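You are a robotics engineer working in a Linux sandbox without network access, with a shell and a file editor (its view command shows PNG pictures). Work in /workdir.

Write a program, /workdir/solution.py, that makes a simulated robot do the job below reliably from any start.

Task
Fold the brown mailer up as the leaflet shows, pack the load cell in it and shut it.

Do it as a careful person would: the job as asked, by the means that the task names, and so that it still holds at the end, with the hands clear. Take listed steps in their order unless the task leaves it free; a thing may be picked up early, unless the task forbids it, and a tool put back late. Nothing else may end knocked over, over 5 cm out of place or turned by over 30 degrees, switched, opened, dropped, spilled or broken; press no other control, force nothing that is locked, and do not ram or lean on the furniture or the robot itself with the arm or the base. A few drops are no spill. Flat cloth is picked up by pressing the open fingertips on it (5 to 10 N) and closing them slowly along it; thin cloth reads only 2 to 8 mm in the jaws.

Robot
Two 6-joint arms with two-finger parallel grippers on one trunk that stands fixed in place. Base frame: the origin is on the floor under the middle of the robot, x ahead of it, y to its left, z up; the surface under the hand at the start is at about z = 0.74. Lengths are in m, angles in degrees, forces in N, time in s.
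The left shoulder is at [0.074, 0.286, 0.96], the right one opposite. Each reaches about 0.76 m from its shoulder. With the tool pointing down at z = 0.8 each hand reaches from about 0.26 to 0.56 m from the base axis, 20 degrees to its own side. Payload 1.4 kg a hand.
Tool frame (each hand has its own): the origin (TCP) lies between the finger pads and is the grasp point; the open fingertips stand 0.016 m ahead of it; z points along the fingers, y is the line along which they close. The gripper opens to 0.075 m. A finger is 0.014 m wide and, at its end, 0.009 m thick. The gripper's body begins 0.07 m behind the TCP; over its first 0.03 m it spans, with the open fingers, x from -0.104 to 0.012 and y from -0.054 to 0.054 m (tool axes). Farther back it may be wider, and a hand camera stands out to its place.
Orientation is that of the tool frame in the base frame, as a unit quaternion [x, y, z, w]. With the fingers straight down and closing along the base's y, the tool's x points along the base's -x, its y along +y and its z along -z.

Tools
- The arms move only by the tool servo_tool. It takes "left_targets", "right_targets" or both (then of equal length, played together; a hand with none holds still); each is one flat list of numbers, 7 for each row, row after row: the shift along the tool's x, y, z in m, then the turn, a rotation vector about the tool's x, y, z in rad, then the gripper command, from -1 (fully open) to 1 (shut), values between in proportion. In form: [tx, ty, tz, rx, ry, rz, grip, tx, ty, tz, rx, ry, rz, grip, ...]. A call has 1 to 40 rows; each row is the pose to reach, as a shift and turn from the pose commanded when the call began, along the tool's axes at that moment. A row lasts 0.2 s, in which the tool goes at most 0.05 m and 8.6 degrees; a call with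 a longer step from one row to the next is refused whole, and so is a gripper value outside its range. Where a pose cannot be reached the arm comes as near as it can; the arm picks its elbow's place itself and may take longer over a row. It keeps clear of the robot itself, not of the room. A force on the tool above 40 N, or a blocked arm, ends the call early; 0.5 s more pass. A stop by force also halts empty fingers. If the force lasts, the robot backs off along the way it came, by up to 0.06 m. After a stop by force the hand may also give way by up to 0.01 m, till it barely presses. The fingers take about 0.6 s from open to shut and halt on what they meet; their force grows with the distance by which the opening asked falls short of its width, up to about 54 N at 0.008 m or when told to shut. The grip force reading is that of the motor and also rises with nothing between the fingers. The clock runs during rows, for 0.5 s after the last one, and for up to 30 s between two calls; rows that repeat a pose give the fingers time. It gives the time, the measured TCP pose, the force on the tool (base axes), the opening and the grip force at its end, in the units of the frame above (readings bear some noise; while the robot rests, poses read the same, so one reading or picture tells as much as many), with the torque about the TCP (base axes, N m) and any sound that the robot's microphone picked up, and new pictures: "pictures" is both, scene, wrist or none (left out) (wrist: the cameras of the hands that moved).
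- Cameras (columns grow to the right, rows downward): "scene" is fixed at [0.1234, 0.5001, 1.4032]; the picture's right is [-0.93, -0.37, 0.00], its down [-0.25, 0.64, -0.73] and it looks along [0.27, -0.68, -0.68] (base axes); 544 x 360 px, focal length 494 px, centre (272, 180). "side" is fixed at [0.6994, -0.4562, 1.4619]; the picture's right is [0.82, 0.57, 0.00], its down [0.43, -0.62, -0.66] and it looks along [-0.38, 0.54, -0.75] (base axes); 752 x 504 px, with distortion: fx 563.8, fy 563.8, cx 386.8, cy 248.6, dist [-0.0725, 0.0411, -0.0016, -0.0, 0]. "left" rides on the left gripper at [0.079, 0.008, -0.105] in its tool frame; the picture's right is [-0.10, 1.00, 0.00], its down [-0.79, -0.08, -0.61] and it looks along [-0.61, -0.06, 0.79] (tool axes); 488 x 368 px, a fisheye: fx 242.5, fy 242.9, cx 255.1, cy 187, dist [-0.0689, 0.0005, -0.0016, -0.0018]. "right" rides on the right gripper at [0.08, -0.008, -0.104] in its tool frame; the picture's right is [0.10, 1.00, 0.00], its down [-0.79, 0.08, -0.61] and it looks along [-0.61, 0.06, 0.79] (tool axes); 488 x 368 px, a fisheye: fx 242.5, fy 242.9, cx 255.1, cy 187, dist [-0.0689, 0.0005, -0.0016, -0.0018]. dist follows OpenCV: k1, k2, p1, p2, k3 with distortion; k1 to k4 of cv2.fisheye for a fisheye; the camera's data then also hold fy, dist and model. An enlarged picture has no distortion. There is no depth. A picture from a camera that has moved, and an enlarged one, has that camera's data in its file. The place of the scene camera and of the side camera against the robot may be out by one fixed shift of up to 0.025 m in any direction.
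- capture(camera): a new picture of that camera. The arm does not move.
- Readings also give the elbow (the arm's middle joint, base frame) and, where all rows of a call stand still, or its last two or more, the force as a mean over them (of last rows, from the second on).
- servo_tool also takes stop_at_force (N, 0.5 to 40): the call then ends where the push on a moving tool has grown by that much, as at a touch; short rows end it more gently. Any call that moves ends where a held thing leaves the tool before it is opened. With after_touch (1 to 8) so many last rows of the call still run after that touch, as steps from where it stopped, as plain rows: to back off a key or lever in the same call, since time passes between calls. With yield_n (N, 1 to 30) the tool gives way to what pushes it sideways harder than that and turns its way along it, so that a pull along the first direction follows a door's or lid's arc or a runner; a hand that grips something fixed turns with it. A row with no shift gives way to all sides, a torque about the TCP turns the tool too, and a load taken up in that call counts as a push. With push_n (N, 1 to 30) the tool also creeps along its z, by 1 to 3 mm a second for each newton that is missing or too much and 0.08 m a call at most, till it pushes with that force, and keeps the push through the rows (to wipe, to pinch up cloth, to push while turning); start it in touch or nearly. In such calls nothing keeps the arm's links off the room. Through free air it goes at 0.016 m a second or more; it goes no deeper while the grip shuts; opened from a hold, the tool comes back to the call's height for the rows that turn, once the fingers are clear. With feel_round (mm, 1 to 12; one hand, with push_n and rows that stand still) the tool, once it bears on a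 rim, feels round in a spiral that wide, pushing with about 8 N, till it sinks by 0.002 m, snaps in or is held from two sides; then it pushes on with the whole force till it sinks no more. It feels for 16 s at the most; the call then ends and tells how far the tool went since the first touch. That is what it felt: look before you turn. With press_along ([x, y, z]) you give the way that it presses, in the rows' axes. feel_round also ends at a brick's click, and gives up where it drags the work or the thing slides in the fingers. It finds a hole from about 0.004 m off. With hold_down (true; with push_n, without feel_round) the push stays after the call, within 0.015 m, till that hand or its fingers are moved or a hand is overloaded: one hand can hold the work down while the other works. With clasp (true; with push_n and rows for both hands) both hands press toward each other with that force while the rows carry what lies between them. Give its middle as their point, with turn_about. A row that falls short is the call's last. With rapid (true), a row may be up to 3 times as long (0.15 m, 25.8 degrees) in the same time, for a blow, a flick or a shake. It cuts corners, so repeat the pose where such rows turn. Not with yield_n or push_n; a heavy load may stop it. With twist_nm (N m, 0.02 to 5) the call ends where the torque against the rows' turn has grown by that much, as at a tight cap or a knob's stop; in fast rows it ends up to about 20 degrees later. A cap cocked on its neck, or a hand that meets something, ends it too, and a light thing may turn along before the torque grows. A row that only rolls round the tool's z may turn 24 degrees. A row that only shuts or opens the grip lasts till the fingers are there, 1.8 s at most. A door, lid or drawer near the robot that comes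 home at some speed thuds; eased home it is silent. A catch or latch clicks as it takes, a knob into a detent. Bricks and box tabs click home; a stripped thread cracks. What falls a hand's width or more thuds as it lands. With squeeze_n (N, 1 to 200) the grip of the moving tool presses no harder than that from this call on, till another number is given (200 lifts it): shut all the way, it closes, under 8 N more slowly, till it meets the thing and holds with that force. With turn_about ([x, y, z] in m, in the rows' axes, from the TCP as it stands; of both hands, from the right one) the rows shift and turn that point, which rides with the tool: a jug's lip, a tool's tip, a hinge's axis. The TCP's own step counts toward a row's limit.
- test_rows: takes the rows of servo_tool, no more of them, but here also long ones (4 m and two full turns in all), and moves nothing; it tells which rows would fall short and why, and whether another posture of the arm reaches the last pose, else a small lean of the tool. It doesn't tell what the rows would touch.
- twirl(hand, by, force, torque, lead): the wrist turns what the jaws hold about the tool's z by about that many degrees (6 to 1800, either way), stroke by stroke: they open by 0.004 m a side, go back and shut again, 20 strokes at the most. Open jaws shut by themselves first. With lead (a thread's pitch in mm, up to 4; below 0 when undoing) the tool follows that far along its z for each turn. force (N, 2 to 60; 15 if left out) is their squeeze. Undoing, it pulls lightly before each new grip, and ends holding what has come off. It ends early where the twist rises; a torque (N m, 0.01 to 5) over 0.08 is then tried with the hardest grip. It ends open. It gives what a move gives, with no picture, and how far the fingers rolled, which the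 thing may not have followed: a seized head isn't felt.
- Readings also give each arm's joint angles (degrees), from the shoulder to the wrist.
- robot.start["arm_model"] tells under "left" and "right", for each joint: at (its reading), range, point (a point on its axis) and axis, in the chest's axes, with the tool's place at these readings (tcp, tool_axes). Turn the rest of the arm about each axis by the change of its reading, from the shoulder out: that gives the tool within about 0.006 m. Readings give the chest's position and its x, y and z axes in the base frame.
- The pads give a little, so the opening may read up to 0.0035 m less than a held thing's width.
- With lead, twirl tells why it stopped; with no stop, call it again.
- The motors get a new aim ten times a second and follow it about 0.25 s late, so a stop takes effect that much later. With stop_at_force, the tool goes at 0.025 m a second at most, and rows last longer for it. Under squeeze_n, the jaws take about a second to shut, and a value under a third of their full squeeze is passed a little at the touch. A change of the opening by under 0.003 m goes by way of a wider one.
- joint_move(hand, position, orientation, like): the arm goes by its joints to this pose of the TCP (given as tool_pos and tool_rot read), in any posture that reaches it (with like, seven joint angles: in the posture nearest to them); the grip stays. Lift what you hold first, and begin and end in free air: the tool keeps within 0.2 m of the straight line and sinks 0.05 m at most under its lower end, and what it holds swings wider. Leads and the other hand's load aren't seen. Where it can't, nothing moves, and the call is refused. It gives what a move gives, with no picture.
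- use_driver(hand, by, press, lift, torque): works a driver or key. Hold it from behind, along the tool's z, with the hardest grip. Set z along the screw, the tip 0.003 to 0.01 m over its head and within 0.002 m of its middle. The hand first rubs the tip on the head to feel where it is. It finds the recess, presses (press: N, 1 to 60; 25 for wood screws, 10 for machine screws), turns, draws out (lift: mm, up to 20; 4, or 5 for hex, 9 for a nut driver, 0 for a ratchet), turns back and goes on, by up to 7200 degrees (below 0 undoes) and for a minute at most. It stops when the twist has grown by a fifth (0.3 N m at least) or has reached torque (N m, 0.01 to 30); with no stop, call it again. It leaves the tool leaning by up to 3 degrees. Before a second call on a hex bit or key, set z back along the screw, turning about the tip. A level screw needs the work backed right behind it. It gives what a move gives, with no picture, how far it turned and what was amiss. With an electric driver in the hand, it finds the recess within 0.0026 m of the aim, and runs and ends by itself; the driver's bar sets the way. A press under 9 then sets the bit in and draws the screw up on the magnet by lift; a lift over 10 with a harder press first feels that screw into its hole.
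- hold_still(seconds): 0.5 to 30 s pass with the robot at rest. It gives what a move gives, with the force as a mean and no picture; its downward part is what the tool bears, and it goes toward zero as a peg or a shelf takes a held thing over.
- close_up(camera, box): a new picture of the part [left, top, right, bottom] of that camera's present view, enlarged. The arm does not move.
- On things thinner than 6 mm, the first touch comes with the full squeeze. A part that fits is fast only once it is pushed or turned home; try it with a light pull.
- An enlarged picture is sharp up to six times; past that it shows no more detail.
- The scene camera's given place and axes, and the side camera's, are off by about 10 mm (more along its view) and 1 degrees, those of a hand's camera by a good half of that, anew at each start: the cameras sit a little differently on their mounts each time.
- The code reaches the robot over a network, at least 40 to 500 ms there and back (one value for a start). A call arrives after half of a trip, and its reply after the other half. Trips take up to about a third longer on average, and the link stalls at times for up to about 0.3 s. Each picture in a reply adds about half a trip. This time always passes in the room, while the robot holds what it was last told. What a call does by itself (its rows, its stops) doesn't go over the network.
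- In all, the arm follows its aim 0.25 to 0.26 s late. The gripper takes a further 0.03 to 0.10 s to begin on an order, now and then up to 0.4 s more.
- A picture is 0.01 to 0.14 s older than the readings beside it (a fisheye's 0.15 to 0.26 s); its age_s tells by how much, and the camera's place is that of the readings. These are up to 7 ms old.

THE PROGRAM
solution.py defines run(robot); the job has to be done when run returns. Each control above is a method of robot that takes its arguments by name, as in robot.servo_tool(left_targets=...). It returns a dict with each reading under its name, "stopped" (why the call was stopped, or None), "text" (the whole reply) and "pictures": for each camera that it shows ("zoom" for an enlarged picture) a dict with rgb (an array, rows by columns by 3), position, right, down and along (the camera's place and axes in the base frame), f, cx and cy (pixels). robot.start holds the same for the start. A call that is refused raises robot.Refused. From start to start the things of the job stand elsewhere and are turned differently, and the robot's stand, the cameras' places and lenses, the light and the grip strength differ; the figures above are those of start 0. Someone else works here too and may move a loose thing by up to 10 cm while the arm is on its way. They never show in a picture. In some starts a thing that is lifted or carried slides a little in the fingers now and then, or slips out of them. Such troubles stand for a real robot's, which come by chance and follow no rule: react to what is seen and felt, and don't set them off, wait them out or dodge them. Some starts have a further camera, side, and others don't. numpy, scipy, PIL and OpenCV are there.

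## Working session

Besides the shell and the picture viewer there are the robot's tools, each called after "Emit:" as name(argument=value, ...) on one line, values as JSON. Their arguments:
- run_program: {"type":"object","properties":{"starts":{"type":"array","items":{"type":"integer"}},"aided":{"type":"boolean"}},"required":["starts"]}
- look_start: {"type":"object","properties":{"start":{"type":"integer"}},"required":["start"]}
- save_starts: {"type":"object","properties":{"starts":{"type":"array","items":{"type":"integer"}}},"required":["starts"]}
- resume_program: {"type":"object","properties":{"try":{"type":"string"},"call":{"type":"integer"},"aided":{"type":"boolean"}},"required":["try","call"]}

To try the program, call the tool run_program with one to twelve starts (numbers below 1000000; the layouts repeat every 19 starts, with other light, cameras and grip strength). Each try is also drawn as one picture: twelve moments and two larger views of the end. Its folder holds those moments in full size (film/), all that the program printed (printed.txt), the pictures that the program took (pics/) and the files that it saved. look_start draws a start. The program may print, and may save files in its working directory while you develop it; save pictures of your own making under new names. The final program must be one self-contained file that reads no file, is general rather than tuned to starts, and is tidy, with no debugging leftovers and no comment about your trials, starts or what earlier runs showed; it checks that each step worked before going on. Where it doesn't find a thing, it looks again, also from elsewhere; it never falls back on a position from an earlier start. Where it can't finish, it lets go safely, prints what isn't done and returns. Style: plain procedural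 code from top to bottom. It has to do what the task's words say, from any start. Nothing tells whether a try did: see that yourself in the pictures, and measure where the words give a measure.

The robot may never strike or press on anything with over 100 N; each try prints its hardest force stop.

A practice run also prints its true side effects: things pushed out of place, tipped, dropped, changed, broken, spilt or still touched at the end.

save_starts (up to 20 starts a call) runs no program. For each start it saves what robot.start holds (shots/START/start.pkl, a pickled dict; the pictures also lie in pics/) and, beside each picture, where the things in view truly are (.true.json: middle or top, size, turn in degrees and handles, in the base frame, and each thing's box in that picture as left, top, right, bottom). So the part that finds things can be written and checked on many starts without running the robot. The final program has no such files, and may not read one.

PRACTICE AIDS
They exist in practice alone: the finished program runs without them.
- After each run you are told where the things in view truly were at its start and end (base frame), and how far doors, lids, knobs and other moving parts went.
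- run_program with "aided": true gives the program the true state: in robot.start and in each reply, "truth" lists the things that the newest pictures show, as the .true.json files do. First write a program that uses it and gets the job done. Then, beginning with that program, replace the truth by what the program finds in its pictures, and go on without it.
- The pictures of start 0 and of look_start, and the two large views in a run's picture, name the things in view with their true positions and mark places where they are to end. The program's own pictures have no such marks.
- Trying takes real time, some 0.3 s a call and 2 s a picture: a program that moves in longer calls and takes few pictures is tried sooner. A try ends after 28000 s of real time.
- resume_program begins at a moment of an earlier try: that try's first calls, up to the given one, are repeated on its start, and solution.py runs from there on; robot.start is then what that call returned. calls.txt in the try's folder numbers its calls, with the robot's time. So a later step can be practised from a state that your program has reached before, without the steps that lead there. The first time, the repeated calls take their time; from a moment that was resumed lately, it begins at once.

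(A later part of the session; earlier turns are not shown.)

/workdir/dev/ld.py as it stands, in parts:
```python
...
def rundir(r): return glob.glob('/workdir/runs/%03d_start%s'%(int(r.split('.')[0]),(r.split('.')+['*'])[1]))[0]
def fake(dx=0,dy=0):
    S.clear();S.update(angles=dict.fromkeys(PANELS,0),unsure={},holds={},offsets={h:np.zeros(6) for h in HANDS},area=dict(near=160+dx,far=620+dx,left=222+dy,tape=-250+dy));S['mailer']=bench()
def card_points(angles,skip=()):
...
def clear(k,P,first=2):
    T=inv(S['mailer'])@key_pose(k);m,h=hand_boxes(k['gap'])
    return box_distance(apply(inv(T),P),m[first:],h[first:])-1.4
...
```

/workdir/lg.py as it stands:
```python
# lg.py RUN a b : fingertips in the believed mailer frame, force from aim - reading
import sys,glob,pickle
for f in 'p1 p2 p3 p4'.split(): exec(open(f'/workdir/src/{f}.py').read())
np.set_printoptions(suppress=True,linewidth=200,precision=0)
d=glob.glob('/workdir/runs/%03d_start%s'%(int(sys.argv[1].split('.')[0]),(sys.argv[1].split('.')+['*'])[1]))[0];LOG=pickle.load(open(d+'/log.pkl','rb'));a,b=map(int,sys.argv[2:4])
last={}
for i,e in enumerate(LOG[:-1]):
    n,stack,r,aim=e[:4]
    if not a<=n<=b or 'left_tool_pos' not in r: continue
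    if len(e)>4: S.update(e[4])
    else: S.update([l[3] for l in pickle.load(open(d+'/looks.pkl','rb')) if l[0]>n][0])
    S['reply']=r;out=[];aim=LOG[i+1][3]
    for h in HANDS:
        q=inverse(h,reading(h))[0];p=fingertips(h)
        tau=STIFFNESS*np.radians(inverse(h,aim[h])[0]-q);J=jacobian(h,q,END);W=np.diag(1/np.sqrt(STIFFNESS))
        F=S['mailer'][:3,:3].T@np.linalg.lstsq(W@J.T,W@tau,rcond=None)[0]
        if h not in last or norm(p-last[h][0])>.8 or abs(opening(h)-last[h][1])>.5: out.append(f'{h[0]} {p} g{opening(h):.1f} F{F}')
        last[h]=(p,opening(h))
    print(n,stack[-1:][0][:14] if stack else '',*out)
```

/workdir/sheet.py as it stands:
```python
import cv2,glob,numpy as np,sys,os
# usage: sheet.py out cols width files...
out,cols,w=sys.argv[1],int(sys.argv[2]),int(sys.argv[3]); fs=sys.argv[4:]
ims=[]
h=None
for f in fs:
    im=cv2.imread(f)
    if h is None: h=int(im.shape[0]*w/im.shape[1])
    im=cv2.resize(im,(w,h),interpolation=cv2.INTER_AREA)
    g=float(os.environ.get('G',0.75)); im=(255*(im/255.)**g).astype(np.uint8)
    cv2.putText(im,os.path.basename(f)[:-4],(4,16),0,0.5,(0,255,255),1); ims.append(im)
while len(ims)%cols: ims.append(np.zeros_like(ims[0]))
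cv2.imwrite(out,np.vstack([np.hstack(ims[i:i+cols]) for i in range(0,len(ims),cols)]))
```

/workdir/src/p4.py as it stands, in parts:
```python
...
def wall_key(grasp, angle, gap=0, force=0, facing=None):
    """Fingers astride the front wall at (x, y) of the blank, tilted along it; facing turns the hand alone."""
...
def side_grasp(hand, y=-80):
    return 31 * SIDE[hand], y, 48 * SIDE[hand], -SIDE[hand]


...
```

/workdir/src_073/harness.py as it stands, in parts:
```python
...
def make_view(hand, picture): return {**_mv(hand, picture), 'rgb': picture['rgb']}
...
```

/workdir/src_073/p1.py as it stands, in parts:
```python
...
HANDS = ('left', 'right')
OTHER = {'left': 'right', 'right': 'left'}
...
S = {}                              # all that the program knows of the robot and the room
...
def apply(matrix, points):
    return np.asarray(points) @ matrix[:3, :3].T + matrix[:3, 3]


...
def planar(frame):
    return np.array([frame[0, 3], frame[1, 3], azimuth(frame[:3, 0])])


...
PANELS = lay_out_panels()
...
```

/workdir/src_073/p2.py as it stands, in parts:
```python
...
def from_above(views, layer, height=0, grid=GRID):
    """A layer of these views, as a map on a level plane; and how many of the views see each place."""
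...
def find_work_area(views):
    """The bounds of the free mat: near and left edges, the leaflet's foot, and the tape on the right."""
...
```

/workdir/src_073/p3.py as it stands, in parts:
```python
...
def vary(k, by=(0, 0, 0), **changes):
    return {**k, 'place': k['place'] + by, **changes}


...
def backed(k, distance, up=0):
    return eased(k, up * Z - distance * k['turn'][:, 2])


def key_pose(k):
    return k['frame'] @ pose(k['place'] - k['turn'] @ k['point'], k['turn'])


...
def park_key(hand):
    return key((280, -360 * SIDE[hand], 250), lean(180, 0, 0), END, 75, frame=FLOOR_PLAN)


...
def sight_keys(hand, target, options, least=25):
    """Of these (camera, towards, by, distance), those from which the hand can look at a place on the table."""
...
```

```bash
cd /workdir && cat runs/074_start10/out.txt | cut -c1-200; sed -n '54,66p;92,96p' runs/073_start10/calls.txt | cut -c1-150; echo; cat runs/074_start10/calls.txt | cut -c1-150 | sed -n '54,66p;92,106p'
```

```text
== 4 raise the back wall call 94 t 176.5 
  ! 98 ['snapshot'] left hand out of reach, approached as far as the arm can row 5 (row 5: the arm would meet the robot's body; short by 0.006 m and 2.0 degrees)
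  100 look l [406  32 -74] [  6.  -11.4  -1.1] front=39/1 q 0.75 0.76
>> 104 the left hand missed the front wall
FAILED 4
54 105.2 s capture
55 109.4 s servo_tool
56 110.5 s servo_tool
57 114.1 s servo_tool
58 114.2 s capture
59 116.7 s servo_tool
60 117.9 s servo_tool
61 120.5 s servo_tool
62 122.4 s servo_tool
63 124.6 s servo_tool
64 125.9 s servo_tool
65 127.5 s servo_tool
66 129.3 s servo_tool
92 174.7 s servo_tool
93 176.5 s servo_tool
94 176.6 s capture
95 180.3 s servo_tool
96 181.7 s servo_tool

54 104.4 s capture
55 108.6 s servo_tool
56 109.7 s servo_tool
57 113.3 s servo_tool
58 113.3 s capture
59 115.9 s servo_tool
60 117.1 s servo_tool
61 119.7 s servo_tool
62 121.7 s servo_tool
63 122.9 s servo_tool
64 124.1 s servo_tool
65 125.7 s servo_tool
66 127.5 s servo_tool
92 173.4 s servo_tool
93 175.2 s servo_tool
94 175.3 s capture
95 177.8 s servo_tool
96 179.2 s servo_tool
97 179.3 s capture
98 182.1 s servo_tool
99 183.4 s joint_move
100 183.6 s capture
101 188.3 s servo_tool
102 189.5 s servo_tool
103 191.3 s servo_tool
104 192.9 s servo_tool
```

```bash
cd /workdir && paste <(head -54 runs/073_start10/calls.txt | cut -c1-30) <(head -54 runs/074_start10/calls.txt | cut -c1-30) | sed -n '1,16p;36,44p'; echo; paste <(cut -c1-30 runs/067_start10/calls.txt) <(cut -c1-30 runs/072_start10/calls.txt) | sed -n '1,3p;10,12p;54p;168,170p'
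```

```text
1 1.3 s servo_tool	1 1.3 s servo_tool
2 3.6 s servo_tool	2 3.6 s servo_tool
3 4.4 s joint_move	3 4.4 s joint_move
4 5.3 s servo_tool	4 5.3 s servo_tool
5 6.8 s servo_tool	5 6.7 s servo_tool
6 7.6 s joint_move	6 7.5 s joint_move
7 9.1 s servo_tool	7 9.0 s servo_tool
8 9.2 s capture	8 9.1 s capture
9 10.9 s servo_tool	9 10.8 s servo_tool
10 11.0 s capture	10 10.9 s capture
11 13.5 s servo_tool	11 13.4 s servo_tool
12 17.8 s servo_tool	12 17.7 s servo_tool
13 17.9 s capture	13 17.8 s capture
14 21.2 s servo_tool	14 21.0 s servo_tool
15 21.3 s capture	15 21.1 s capture
16 24.8 s servo_tool	16 24.6 s servo_tool
36 66.2 s capture	36 65.6 s capture
37 70.7 s servo_tool	37 70.1 s servo_tool
38 74.5 s servo_tool	38 73.8 s servo_tool
39 74.6 s capture	39 73.9 s capture
40 82.9 s servo_tool	40 82.2 s servo_tool
41 86.1 s servo_tool	41 85.3 s servo_tool
42 86.2 s capture	42 85.4 s capture
43 88.4 s servo_tool	43 87.7 s servo_tool
44 89.8 s servo_tool	44 89.0 s servo_tool

1 1.3 s servo_tool	1 1.3 s servo_tool
2 3.2 s servo_tool	2 3.2 s servo_tool
3 4.0 s joint_move	3 4.0 s joint_move
10 16.7 s servo_tool	10 16.7 s servo_tool
11 20.0 s servo_tool	11 20.0 s servo_tool
12 23.5 s servo_tool	12 23.5 s servo_tool
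54 136.9 s servo_tool	54 136.9 s servo_tool
168 433.1 s servo_tool	168 433.1 s servo_tool
169 435.5 s servo_tool	169 435.5 s servo_tool
170 439.4 s servo_tool	170 439.1 s servo_tool
```

```bash
cd /workdir && sed -n 1,135p src/p2.py; cat > dev/t1.py <<'E'
exec(open('/workdir/dev/ld.py').read())
d=rundir('73.3');M=pickle.load(open(d+'/marks.pkl','rb'));S.update(M[1][0]);print(S['area'],planar(S['mailer']))
LOG=pickle.load(open(d+'/log.pkl','rb'))
print([(e[0],list(e[2]['pictures'])) for e in LOG if e[2]['pictures'] and e[0]<35])
options = [(towards + camera, towards, by, distance) for distance, camera, towards, by in product((260, 320), (0, -50, 50), (0, -45, 45), (10, -5, 25, 40))]
for hand in HANDS:
    S['reply']=dict(S['reply']);o=OTHER[hand];T=key_pose(park_key(o));S['reply'][o+'_tool_pos']=T[:3,3]/1000;S['reply'][o+'_tool_rot']=Rotation.from_matrix(T[:3,:3]).as_quat()
    print(hand,len(list(sight_keys(hand, apply(S['mailer'], [0, 35, 0]), options))))
E
python3 dev/t1.py
```

```text
# ---------------------------------------------------------------- pictures

MAT_HUE = np.array([-0.17, 0, -0.13])       # log of the mat's colour over its green, after white balance
GRID_STEP = 4
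GRID = np.mgrid[100:900:GRID_STEP, -500:600:GRID_STEP].transpose(1, 2, 0).astype(float)


def stated_camera(picture):
    left, _, right = np.linalg.svd(np.stack([picture['right'], picture['down'], picture['along']], 1))
    return pose(np.array(picture['position']) * 1000, left @ right)


def project(lens, points):
    """The fisheye's pixels for points given in its own frame."""
    off = np.hypot(points[..., 0], points[..., 1]) + 1e-9
    angle = np.minimum(np.arctan2(off, points[..., 2]), 1.4)
    scale = angle * np.polyval([*lens['dist'][::-1], 1], angle ** 2) / off
    return points[..., :2] * scale[..., None] * [lens['f'], lens['fy']] + [lens['cx'] - 0.5, lens['cy'] - 0.5]


def sample(image, pixels):
    flat = pixels.reshape(-1, pixels.shape[-2], 2).astype(np.float32)
    return cv2.remap(image, flat[..., 0], flat[..., 1], cv2.INTER_LINEAR).reshape(
        *pixels.shape[:-1], *image.shape[2:])


def white_balance(picture):
    """Gains that give the mat, the greenest large thing in view, its standard hue."""
    pixels = cv2.GaussianBlur(picture['rgb'].astype(np.float32), (0, 0), 2).reshape(-1, 3)
    pixels = pixels[pixels[:, 1] > 0.6 * np.percentile(pixels[:, 1], 75)]
    hue = np.log((pixels + 1) / (pixels[:, 1:2] + 1))
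    mat = hue[:, 0] < np.percentile(hue[:, 0], 12)
    for _ in range(3):
        mat = norm(hue - np.median(hue[mat], 0), axis=1) < 0.07
    return np.exp(MAT_HUE - np.median(hue[mat], 0)).astype(np.float32)


def hidden_by_hands(hand, picture):
    """The pixels of this hand's picture that its own fingers and the other hand cover."""
    camera = inv(tool_pose(hand) @ S['mounts'][hand])
    mask = np.zeros(picture['rgb'].shape[:2], np.uint8)
    for owner, count in ((hand, 13), (OTHER[hand], None)):
        for corners in apply(camera, hand_corners(tool_pose(owner), opening(owner)))[:count]:
            if corners[:, 2].min() > 5:
                points = (corners[:, None] + corners).reshape(-1, 3)
                cv2.fillConvexPoly(mask, cv2.convexHull(np.int32(project(picture, points))), 1)
    return mask > 0


def make_view(hand, picture):
    """A picture with its camera's pose and with maps of what its pixels show."""
    rgb = cv2.GaussianBlur(picture['rgb'] * S['gains'][hand], (0, 0), 0.7)
    red, green, blue = cv2.GaussianBlur(rgb, (0, 0), 0.8).transpose(2, 0, 1) + 2
    u, w = np.log(red / green), np.log(blue / green)
    mat = (u < -0.07) & (w > -0.4) & (w < 0.05) & (green > 35)
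    level = np.median(green[mat]) if mat.sum() > 2000 else 120
    card = (u - 0.35 * w > 0.17) & (u < 0.42) & (w > -0.65) & (green > 0.25 * level)
    dark = (green < 0.5 * level) & ~card & (u > -0.13) | (green < 0.25 * level)
    dark |= hidden_by_hands(hand, picture) & ~card & (u > -0.13)
    mat &= ~dark
    shade = np.log(cv2.GaussianBlur(rgb.mean(2), (0, 0), 1.2) + 5)
    evidence = np.select([card, mat, dark], [1, -1, 0], -0.5).astype(np.float32)
    return {
        'hand': hand, 'joints': inverse(hand, reading(hand))[0], 'grey': rgb.mean(2),
        'lens': {name: picture[name] for name in ('f', 'fy', 'cx', 'cy', 'dist')},
        'card': np.float32(card), 'mat': np.float32(mat), 'open': np.float32(~dark),
        'tape': np.float32((w < -0.55) & (u > -0.1) & (u < 0.3) & (green > 0.7 * level)),
        'metal': np.float32((abs(u - 0.02) < 0.09) & (w > -0.14) & (green > 0.7 * level)),
        'backdrop': rgb[..., 1] - 0.82 * rgb[..., 0], 'level': level,
        'evidence': evidence, 'small': cv2.resize(evidence, None, fx=0.5, fy=0.5, interpolation=cv2.INTER_AREA),
        'slope': np.dstack(np.gradient(shade)[::-1]).astype(np.float32)}


def camera_pose(view):
    hand = view['hand']
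    return forward(hand, view['joints'] + S['offsets'][hand]) @ S['mounts'][hand]


def from_above(views, layer, height=0, grid=GRID):
    """A layer of these views, as a map on a level plane; and how many of the views see each place."""
    points = np.dstack([grid, np.full(grid.shape[:2], TABLE + height)])
    total, seen = np.zeros((2, *grid.shape[:2]), np.float32)
    for view in views:
        pixels = project(view['lens'], apply(inv(camera_pose(view)), points))
        total += sample(view[layer] * view['open'], pixels)
        seen += sample(view['open'], pixels)
    return total / np.maximum(seen, 1), seen


def find_blank(views):
    """The rough pose of the flat blank, wherever it lies, and the share of it that shows as card."""
    evidence, _ = from_above(views, 'evidence')
    outlines = [outline for _, _, _, outline in PANELS.values()]
    best = (-np.inf, None)
    for yaw in range(0, 360, 6):
        shape = np.zeros((121, 121), np.float32)
        for outline in outlines:
            corners = (outline @ rz(yaw)[:2, :2].T)[:, ::-1] / GRID_STEP + 60
            cv2.fillPoly(shape, [np.int32(corners * 8)], 1, shift=3)
        fringe = cv2.dilate(shape, np.ones((7, 7))) - shape
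        score = cv2.filter2D(evidence, -1, (shape - 0.3 * fringe) / shape.sum(), borderType=cv2.BORDER_CONSTANT)
        spot = np.unravel_index(score.argmax(), score.shape)
        if score[spot] > best[0]:
            best = (score[spot], on_table(*GRID[spot], yaw))
    return best[1], best[0]


def find_work_area(views):
    """The bounds of the free mat: near and left edges, the leaflet's foot, and the tape on the right."""
    mat, _ = from_above(views, 'mat')
    tape, _ = from_above(views, 'tape')
    xs, ys = GRID[:, 0, 0], GRID[0, :, 1]
    beside_mat = cv2.blur(mat, (13, 1)) > 0.4
    stripe = cv2.blur((tape * beside_mat).sum(0, keepdims=True), (5, 1))[0]
    if stripe.max() < 6:
        return None
    tape_y = ys[stripe.argmax()]
    free = (mat > 0.5) & (ys > tape_y)
    free = cv2.morphologyEx(np.uint8(free), cv2.MORPH_OPEN, np.ones((3, 3))) > 0
    columns, rows = free[:, free.sum(0) > 10].T, free[free.sum(1) > 10]
    return {'tape': tape_y,
            'near': np.percentile([xs[column][0] for column in columns], 25),
            'far': np.percentile([xs[column][-1] for column in columns], 65),
            'left': np.percentile([ys[row][-1] for row in rows], 75)}


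def find_disc(views, grid, height):
    """The place on the grid that looks most like the cell's bright round top, and how much it does."""
    step = grid[1, 0, 0] - grid[0, 0, 0]
    metal, _ = from_above(views, 'metal', height, grid)
    half = int(40 / step)
    radius = np.hypot(*np.mgrid[-half:half + 1, -half:half + 1]) * step
    disc, ring = radius < CELL_RADIUS, (radius >= CELL_RADIUS) & (radius < 38)
    kernel = np.float32(disc / disc.sum() - ring / ring.sum())
    score = cv2.filter2D(metal, -1, kernel, borderType=cv2.BORDER_REPLICATE)
{'tape': np.float64(-128.0), 'near': np.float64(192.0), 'far': np.float64(400.0), 'left': np.float64(328.0)} [ 428.  164. -138.]
[(-1, ['scene', 'right', 'left', 'side']), (8, ['left']), (10, ['right']), (13, ['left']), (15, ['left']), (17, ['left']), (19, ['left']), (21, ['left']), (23, ['left']), (26, ['right']), (28, ['right']), (31, ['left'])]
left 6
right 3
```

```bash
cd /workdir && cat >> dev/ld.py <<'E'
def log_view(LOG,n,hand=None):
    e=[e for e in LOG if e[0]==n][0];hand=hand or list(e[2]['pictures'])[0]
    S['reply']=[x[2] for x in LOG if x[0]<=n and 'left_tool_pos' in x[2]][-1];pic=dict(e[2]['pictures'][hand]);pic['rgb']=cv2.imdecode(np.frombuffer(pic['rgb'],np.uint8),1)
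    return make_view(hand,pic),pic['rgb']
def bgr(rgb): return (255*(rgb[...,::-1]/255.)**.75).astype(np.uint8)
def g3(a): return np.dstack([np.uint8(np.clip(a,0,1)*255)]*3)
E
cat > dev/t1.py <<'E'
exec(open('/workdir/dev/ld.py').read())
d=rundir('73.3');M=pickle.load(open(d+'/marks.pkl','rb'));S.update(M[1][0])
LOG=pickle.load(open(d+'/log.pkl','rb'))
vs=[log_view(LOG,n) for n in (8,10)]
mat,seen=from_above([v for v,_ in vs],'mat');card,_=from_above([v for v,_ in vs],'card')
top=cv2.resize(np.uint8(np.dstack([(seen<.5)*1.,mat,card])*255)[::-1,::-1],(488,368))
row1=np.hstack([bgr(vs[0][1]),bgr(vs[1][1]),top])
d=rundir('73.12');M=pickle.load(open(d+'/marks.pkl','rb'));S.update(M[11][0]);LOG=pickle.load(open(d+'/log.pkl','rb'))
vs=[log_view(LOG,n) for n in (320,335)]
row2=np.hstack([bgr(vs[0][1]),bgr(vs[1][1]),g3(vs[1][0]['metal'])])
cv2.imwrite('pics/a.png',np.vstack([row1,row2]))
E
python3 dev/t1.py
```

```text
(no output)
```

View /workdir/pics/a.png

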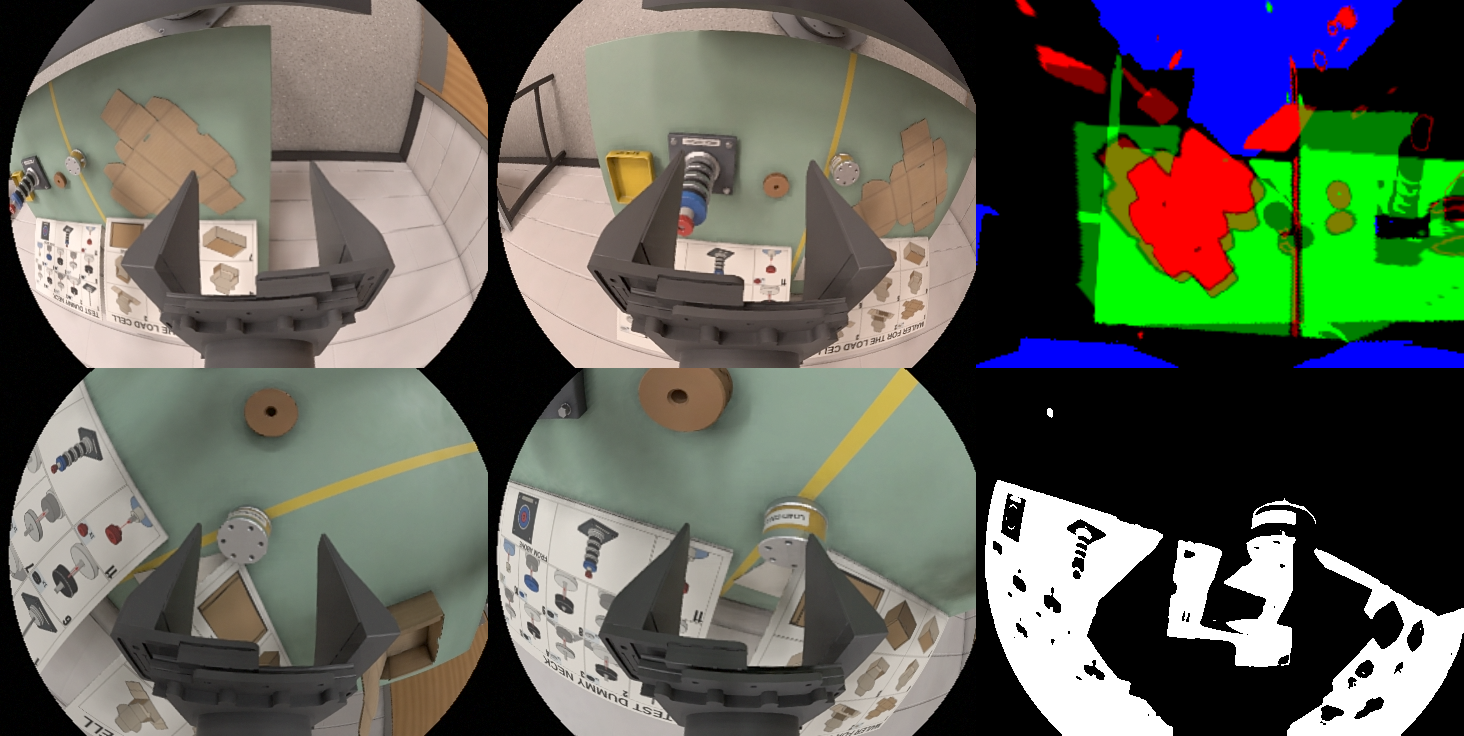

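```bash
cd /workdir && cat > ang.py <<'E'
# ang.py RUN a b names...: true angles per call (when they change)
import sys,glob,pickle
d=glob.glob('/workdir/runs/%03d_start%s'%(int(sys.argv[1].split('.')[0]),(sys.argv[1].split('.')+['*'])[1]))[0];LOG=pickle.load(open(d+'/log.pkl','rb'));a,b=map(int,sys.argv[2:4])
M={'front wall': 'front', 'back wall': 'back', 'lid': 'lid', 'tuck flap': 'flap', 'outer wall': 'outer', 'wall top': 'top', 'inner wall': 'inner', 'front ear': 'frontear', 'back ear': 'backear', 'lid wing': 'wing'}
last={}
for e in LOG:
    if not a<=e[0]<=b: continue
    out=[]
    for t in e[2].get('truth') or []:
        n=t['name']
        if n=='brown mailer': k,v='pose',(round(t['centre'][0]*1000),round(t['centre'][1]*1000),round(t['yaw']))
        elif 'now' in t and n.startswith('brown'):
            w=n.split()[2:];s={'left':'L','right':'R'}.get(w[0],'');k=M[' '.join(w[1:] if s else w)]+s;v=round(t['now'])
        else: continue
        if k in sys.argv[4:] and (k not in last or (max(abs(p-q) for p,q in zip(v,last[k]))>1 if k=='pose' else abs(v-last[k])>1)): out.append(f'{k}={v}');last[k]=v
    if out: print(e[0],e[1][-1][:16] if e[1] else '',*out)
E
python3 ang.py 73.0 243 301 front back outerR frontearR topR pose; echo; python3 ang.py 73.5 275 330 front back outerR frontearR pose
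```

```text
243 glance pose=(431, 47, -86) frontearR=83 front=88 outerR=43 topR=1 back=62
246 lift_side pose=(430, 49, -86) frontearR=81 front=86
248 lift_side pose=(429, 46, -87) frontearR=83 front=89
254 let_go pose=(432, 43, -87) frontearR=81 front=80
261 seat_with_lid_dr pose=(430, 42, -89) back=73
262 seat_with_lid_dr front=78 back=75
263 seat_with_lid_dr front=58 back=79
264 seat_with_lid_dr pose=(428, 40, -90) back=90
271 seat_tab pose=(428, 34, -85)
272 seat_tab pose=(431, 29, -83)
273 seat_tab pose=(433, 27, -82)
275 seat_tab pose=(423, 30, -91) front=56
276 seat_tab pose=(427, 33, -88)
277 seat_tab pose=(429, 29, -85)
278 seat_tab pose=(432, 25, -83)
279 seat_tab pose=(424, 36, -91)
284 snapshot pose=(424, 38, -91)
289 grip_wall pose=(425, 40, -91)
290 grip_wall frontearR=76
291 pinch_shut pose=(426, 43, -91) frontearR=4 front=66 outerR=4
292 hold_front pose=(431, 48, -88) frontearR=2 front=89
293 leave_side back=78

275 glance pose=(435, 213, -90) frontearR=85 front=91 outerR=43 back=64
278 lift_side pose=(437, 214, -90) frontearR=82 front=88
280 lift_side pose=(437, 211, -90) frontearR=85 front=91 outerR=41
282 tuck_side pose=(439, 211, -90)
289 let_go frontearR=78 front=76
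293 seat_with_lid_dr back=76
294 seat_with_lid_dr front=58 back=83
295 seat_with_lid_dr pose=(440, 209, -90)
297 set_aim back=86
299 seat_with_lid_dr pose=(435, 207, -94) back=91
300 seat_tab front=56
306 seat_tab pose=(437, 200, -89)
307 seat_tab pose=(439, 195, -86)
308 seat_tab pose=(441, 193, -85)
310 seat_tab pose=(430, 199, -93)
312 seat_with_lid_dr pose=(430, 201, -93)
318 grip_wall pose=(431, 203, -92)
321 pinch_shut pose=(432, 205, -92) frontearR=57 front=64 outerR=39
322 hold_front pose=(442, 214, -88) frontearR=55 front=88 outerR=9
323 hold_front pose=(438, 215, -90) front=84 outerR=15
324 leave_side pose=(437, 213, -90) front=86 outerR=12
329 snapshot pose=(437, 211, -90)
```

```bash
cd /workdir && python3 lg.py 73.0 287 293; python3 lg.py 73.5 317 323; python3 sheet.py pics/a.png 3 488 runs/073_start0/look{231,287,301}.jpg; cat > dev/t2.py <<'E'
exec(open('/workdir/dev/ld.py').read())
fake()
for front,facing in ((90,90),(56,65),(56,56)):
    A={'front':front,'back':90,'frontearR':83,'backearR':85,'outerR':44}
    for y in (-80,-83):
        k=wall_key(side_grasp('right',y),front,30,facing=facing)
        out=[]
        for part in ('frontearR','outerR','innerR'):
            P=card_points(A,skip=[n for n in PANELS if n!=part])
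            out+=[part,[round(clear(kk,P,0)) for kk in (backed(k,50,50),backed(k,30,10),k,vary(k,gap=3))]]
        print(front,facing,y,*out)
E
python3 dev/t2.py
```

```text
288 grip_wall l [-69.  -6.  14.] g9.0 F[ 0.  2. -5.] r [ 66. -78. 113.] g29.5 F[ 1. -0.  0.]
289 grip_wall l [-70.  -5.  15.] g9.0 F[ 0.  2. -5.] r [ 55. -73.  61.] g29.5 F[-3.  2. -3.]
290 grip_wall r [ 31. -63.  33.] g29.5 F[-2.  1. -2.]
291 pinch_shut l [-72.  -5.  15.] g9.0 F[ 1.  2. -5.] r [ 31. -63.  33.] g2.5 F[-2.  1. -2.]
292 hold_front l [-75.  -4.  14.] g9.1 F[ 1.  1. -5.] r [ 30. -45.  37.] g2.5 F[ 0.  0. -3.]
293 leave_side l [-71.  -8.  21.] g60.2 F[ 4.  3. -5.]
318 grip_wall l [-75.  -8.  11.] g9.5 F[-1.  1. -3.] r [ 70. -76. 108.] g29.7 F[ 1. -1.  2.]
319 grip_wall r [ 56. -71.  60.] g29.7 F[-2.  1. -1.]
320 grip_wall r [ 32. -63.  34.] g29.7 F[-2.  1. -2.]
321 pinch_shut l [-77.  -8.  11.] g9.6 F[-1.  0. -3.] r [ 31. -63.  34.] g2.4 F[-2.  1. -2.]
322 hold_front l [-84.   5.  18.] g9.6 F[ 1. -1. -2.] r [ 26. -35.  41.] g3.0 F[ 1.  0. -3.]
323 hold_front l [-84.   3.  17.] g9.5 F[ 1. -1. -2.] r [ 25. -42.  39.] g2.1 F[ 3. -1. -1.]
90 90 -80 frontearR [67, 18, 11, 10] outerR [86, 51, 44, 44] innerR [79, 44, 16, 16]
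90 90 -83 frontearR [70, 21, 13, 12] outerR [88, 54, 46, 46] innerR [81, 45, 18, 18]
56 65 -80 frontearR [61, 17, 10, 9] outerR [85, 52, 45, 45] innerR [81, 51, 26, 26]
56 65 -83 frontearR [64, 19, 12, 12] outerR [87, 54, 47, 47] innerR [84, 53, 26, 26]
56 56 -80 frontearR [58, 19, 11, 10] outerR [83, 54, 47, 45] innerR [83, 55, 29, 29]
56 56 -83 frontearR [61, 21, 13, 12] outerR [86, 56, 49, 48] innerR [85, 57, 29, 29]
```

View /workdir/pics/a.png

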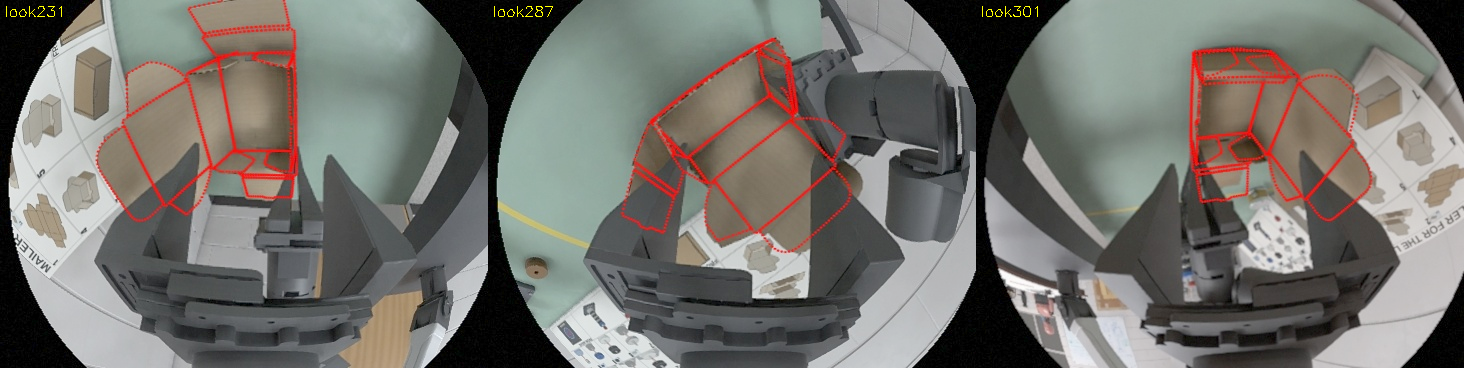

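```bash
cd /workdir && python3 - <<'E'
def sub(f,*pairs):
    s=open(f).read()
    for a,b in pairs:
        assert s.count(a)==1,(s.count(a),a)
        s=s.replace(a,b)
    open(f,'w').write(s)
def between(f,a,b):
    s=open(f).read(); i=s.index(a); return s[i:s.index(b,i)]
sub('src/p2.py',
("""    mat, _ = from_above(views, 'mat')
    tape, _ = from_above(views, 'tape')
""","""    (mat, seen), (tape, _), (card, _) = (from_above(views, layer) for layer in ('mat', 'tape', 'card'))
"""),
(between('src/p2.py',"    return {'tape': tape_y,","def find_disc"),
"""    near = np.percentile([xs[column][0] for column in columns], 25)
    left = np.percentile([ys[row][-1] for row in rows], 75)
    inside = (seen > 0.9) & (ys > tape_y + 20) & (ys < left - 20)
    leaflet = (inside * (1 - mat - card)).sum(1) > 0.4 * inside.sum(1)
    return {'tape': tape_y, 'near': near, 'left': left, 'far': min(xs[leaflet & (xs > near + 300)], default=xs[-1])}


"""))
open('dev/sub.py','w').write('''def sub(f,*pairs):
    f='/workdir/src/'+f+'.py';s=open(f).read()
    for a,b in pairs:
        if isinstance(a,tuple): i=s.index(a[0]);a=s[i:s.index(a[1],i)]
        assert s.count(a)==1,(s.count(a),a)
        s=s.replace(a,b)
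    open(f,'w').write(s)
''')
E
cat > dev/t1.py <<'E'
exec(open('/workdir/dev/ld.py').read())
for run in ('73.3','73.10','73.12','73.7','73.0','73.5'):
    d=rundir(run);M=pickle.load(open(d+'/marks.pkl','rb'));S.update(M[1][0]);LOG=pickle.load(open(d+'/log.pkl','rb'))
    t=[t for t in LOG[0][2]['truth'] if t['name'] in('cracked rubber','rubber')]
    ns=[e[0] for e in LOG if e[2]['pictures'] and 0<e[0]<40]
    a=find_work_area([log_view(LOG,n)[0] for n in ns[:2]]);out=[{k:int(v) for k,v in a.items()}]
    if 2 in M:
        S.update(M[2][0]);a=find_work_area([log_view(LOG,n)[0] for n in ns[2:]]);out+=[{k:int(v) for k,v in a.items()},{k:int(v) for k,v in S['area'].items()}]
    print(run,*out,[(x['name'],x['centre'][:2]) for x in t[:1]])
E
python3 dev/t1.py
```

```text
73.3 {'tape': -128, 'near': 192, 'left': 328, 'far': 620} []
73.10 {'tape': -136, 'near': 196, 'left': 364, 'far': 632} {'tape': -152, 'near': 208, 'left': 312, 'far': 656} {'tape': -152, 'near': 208, 'far': 664, 'left': 312} [('rubber', [0.435, -0.377])]
73.12 {'tape': -172, 'near': 248, 'left': 296, 'far': 672} {'tape': -184, 'near': 244, 'left': 280, 'far': 644} {'tape': -184, 'near': 244, 'far': 655, 'left': 280} [('cracked rubber', [0.515, -0.287])]
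73.7 {'tape': -100, 'near': 156, 'left': 378, 'far': 520} {'tape': -80, 'near': 156, 'left': 380, 'far': 592} {'tape': -80, 'near': 156, 'far': 592, 'left': 384} [('cracked rubber', [0.415, -0.187])]
73.0 {'tape': -224, 'near': 152, 'left': 268, 'far': 620} {'tape': -244, 'near': 148, 'left': 220, 'far': 616} {'tape': -244, 'near': 148, 'far': 612, 'left': 220} [('rubber', [0.385, -0.477])]
73.5 {'tape': -32, 'near': 300, 'left': 440, 'far': 784} {'tape': -44, 'near': 296, 'left': 420, 'far': 764} {'tape': -44, 'near': 296, 'far': 760, 'left': 420} [('rubber', [0.535, -0.277])]
```

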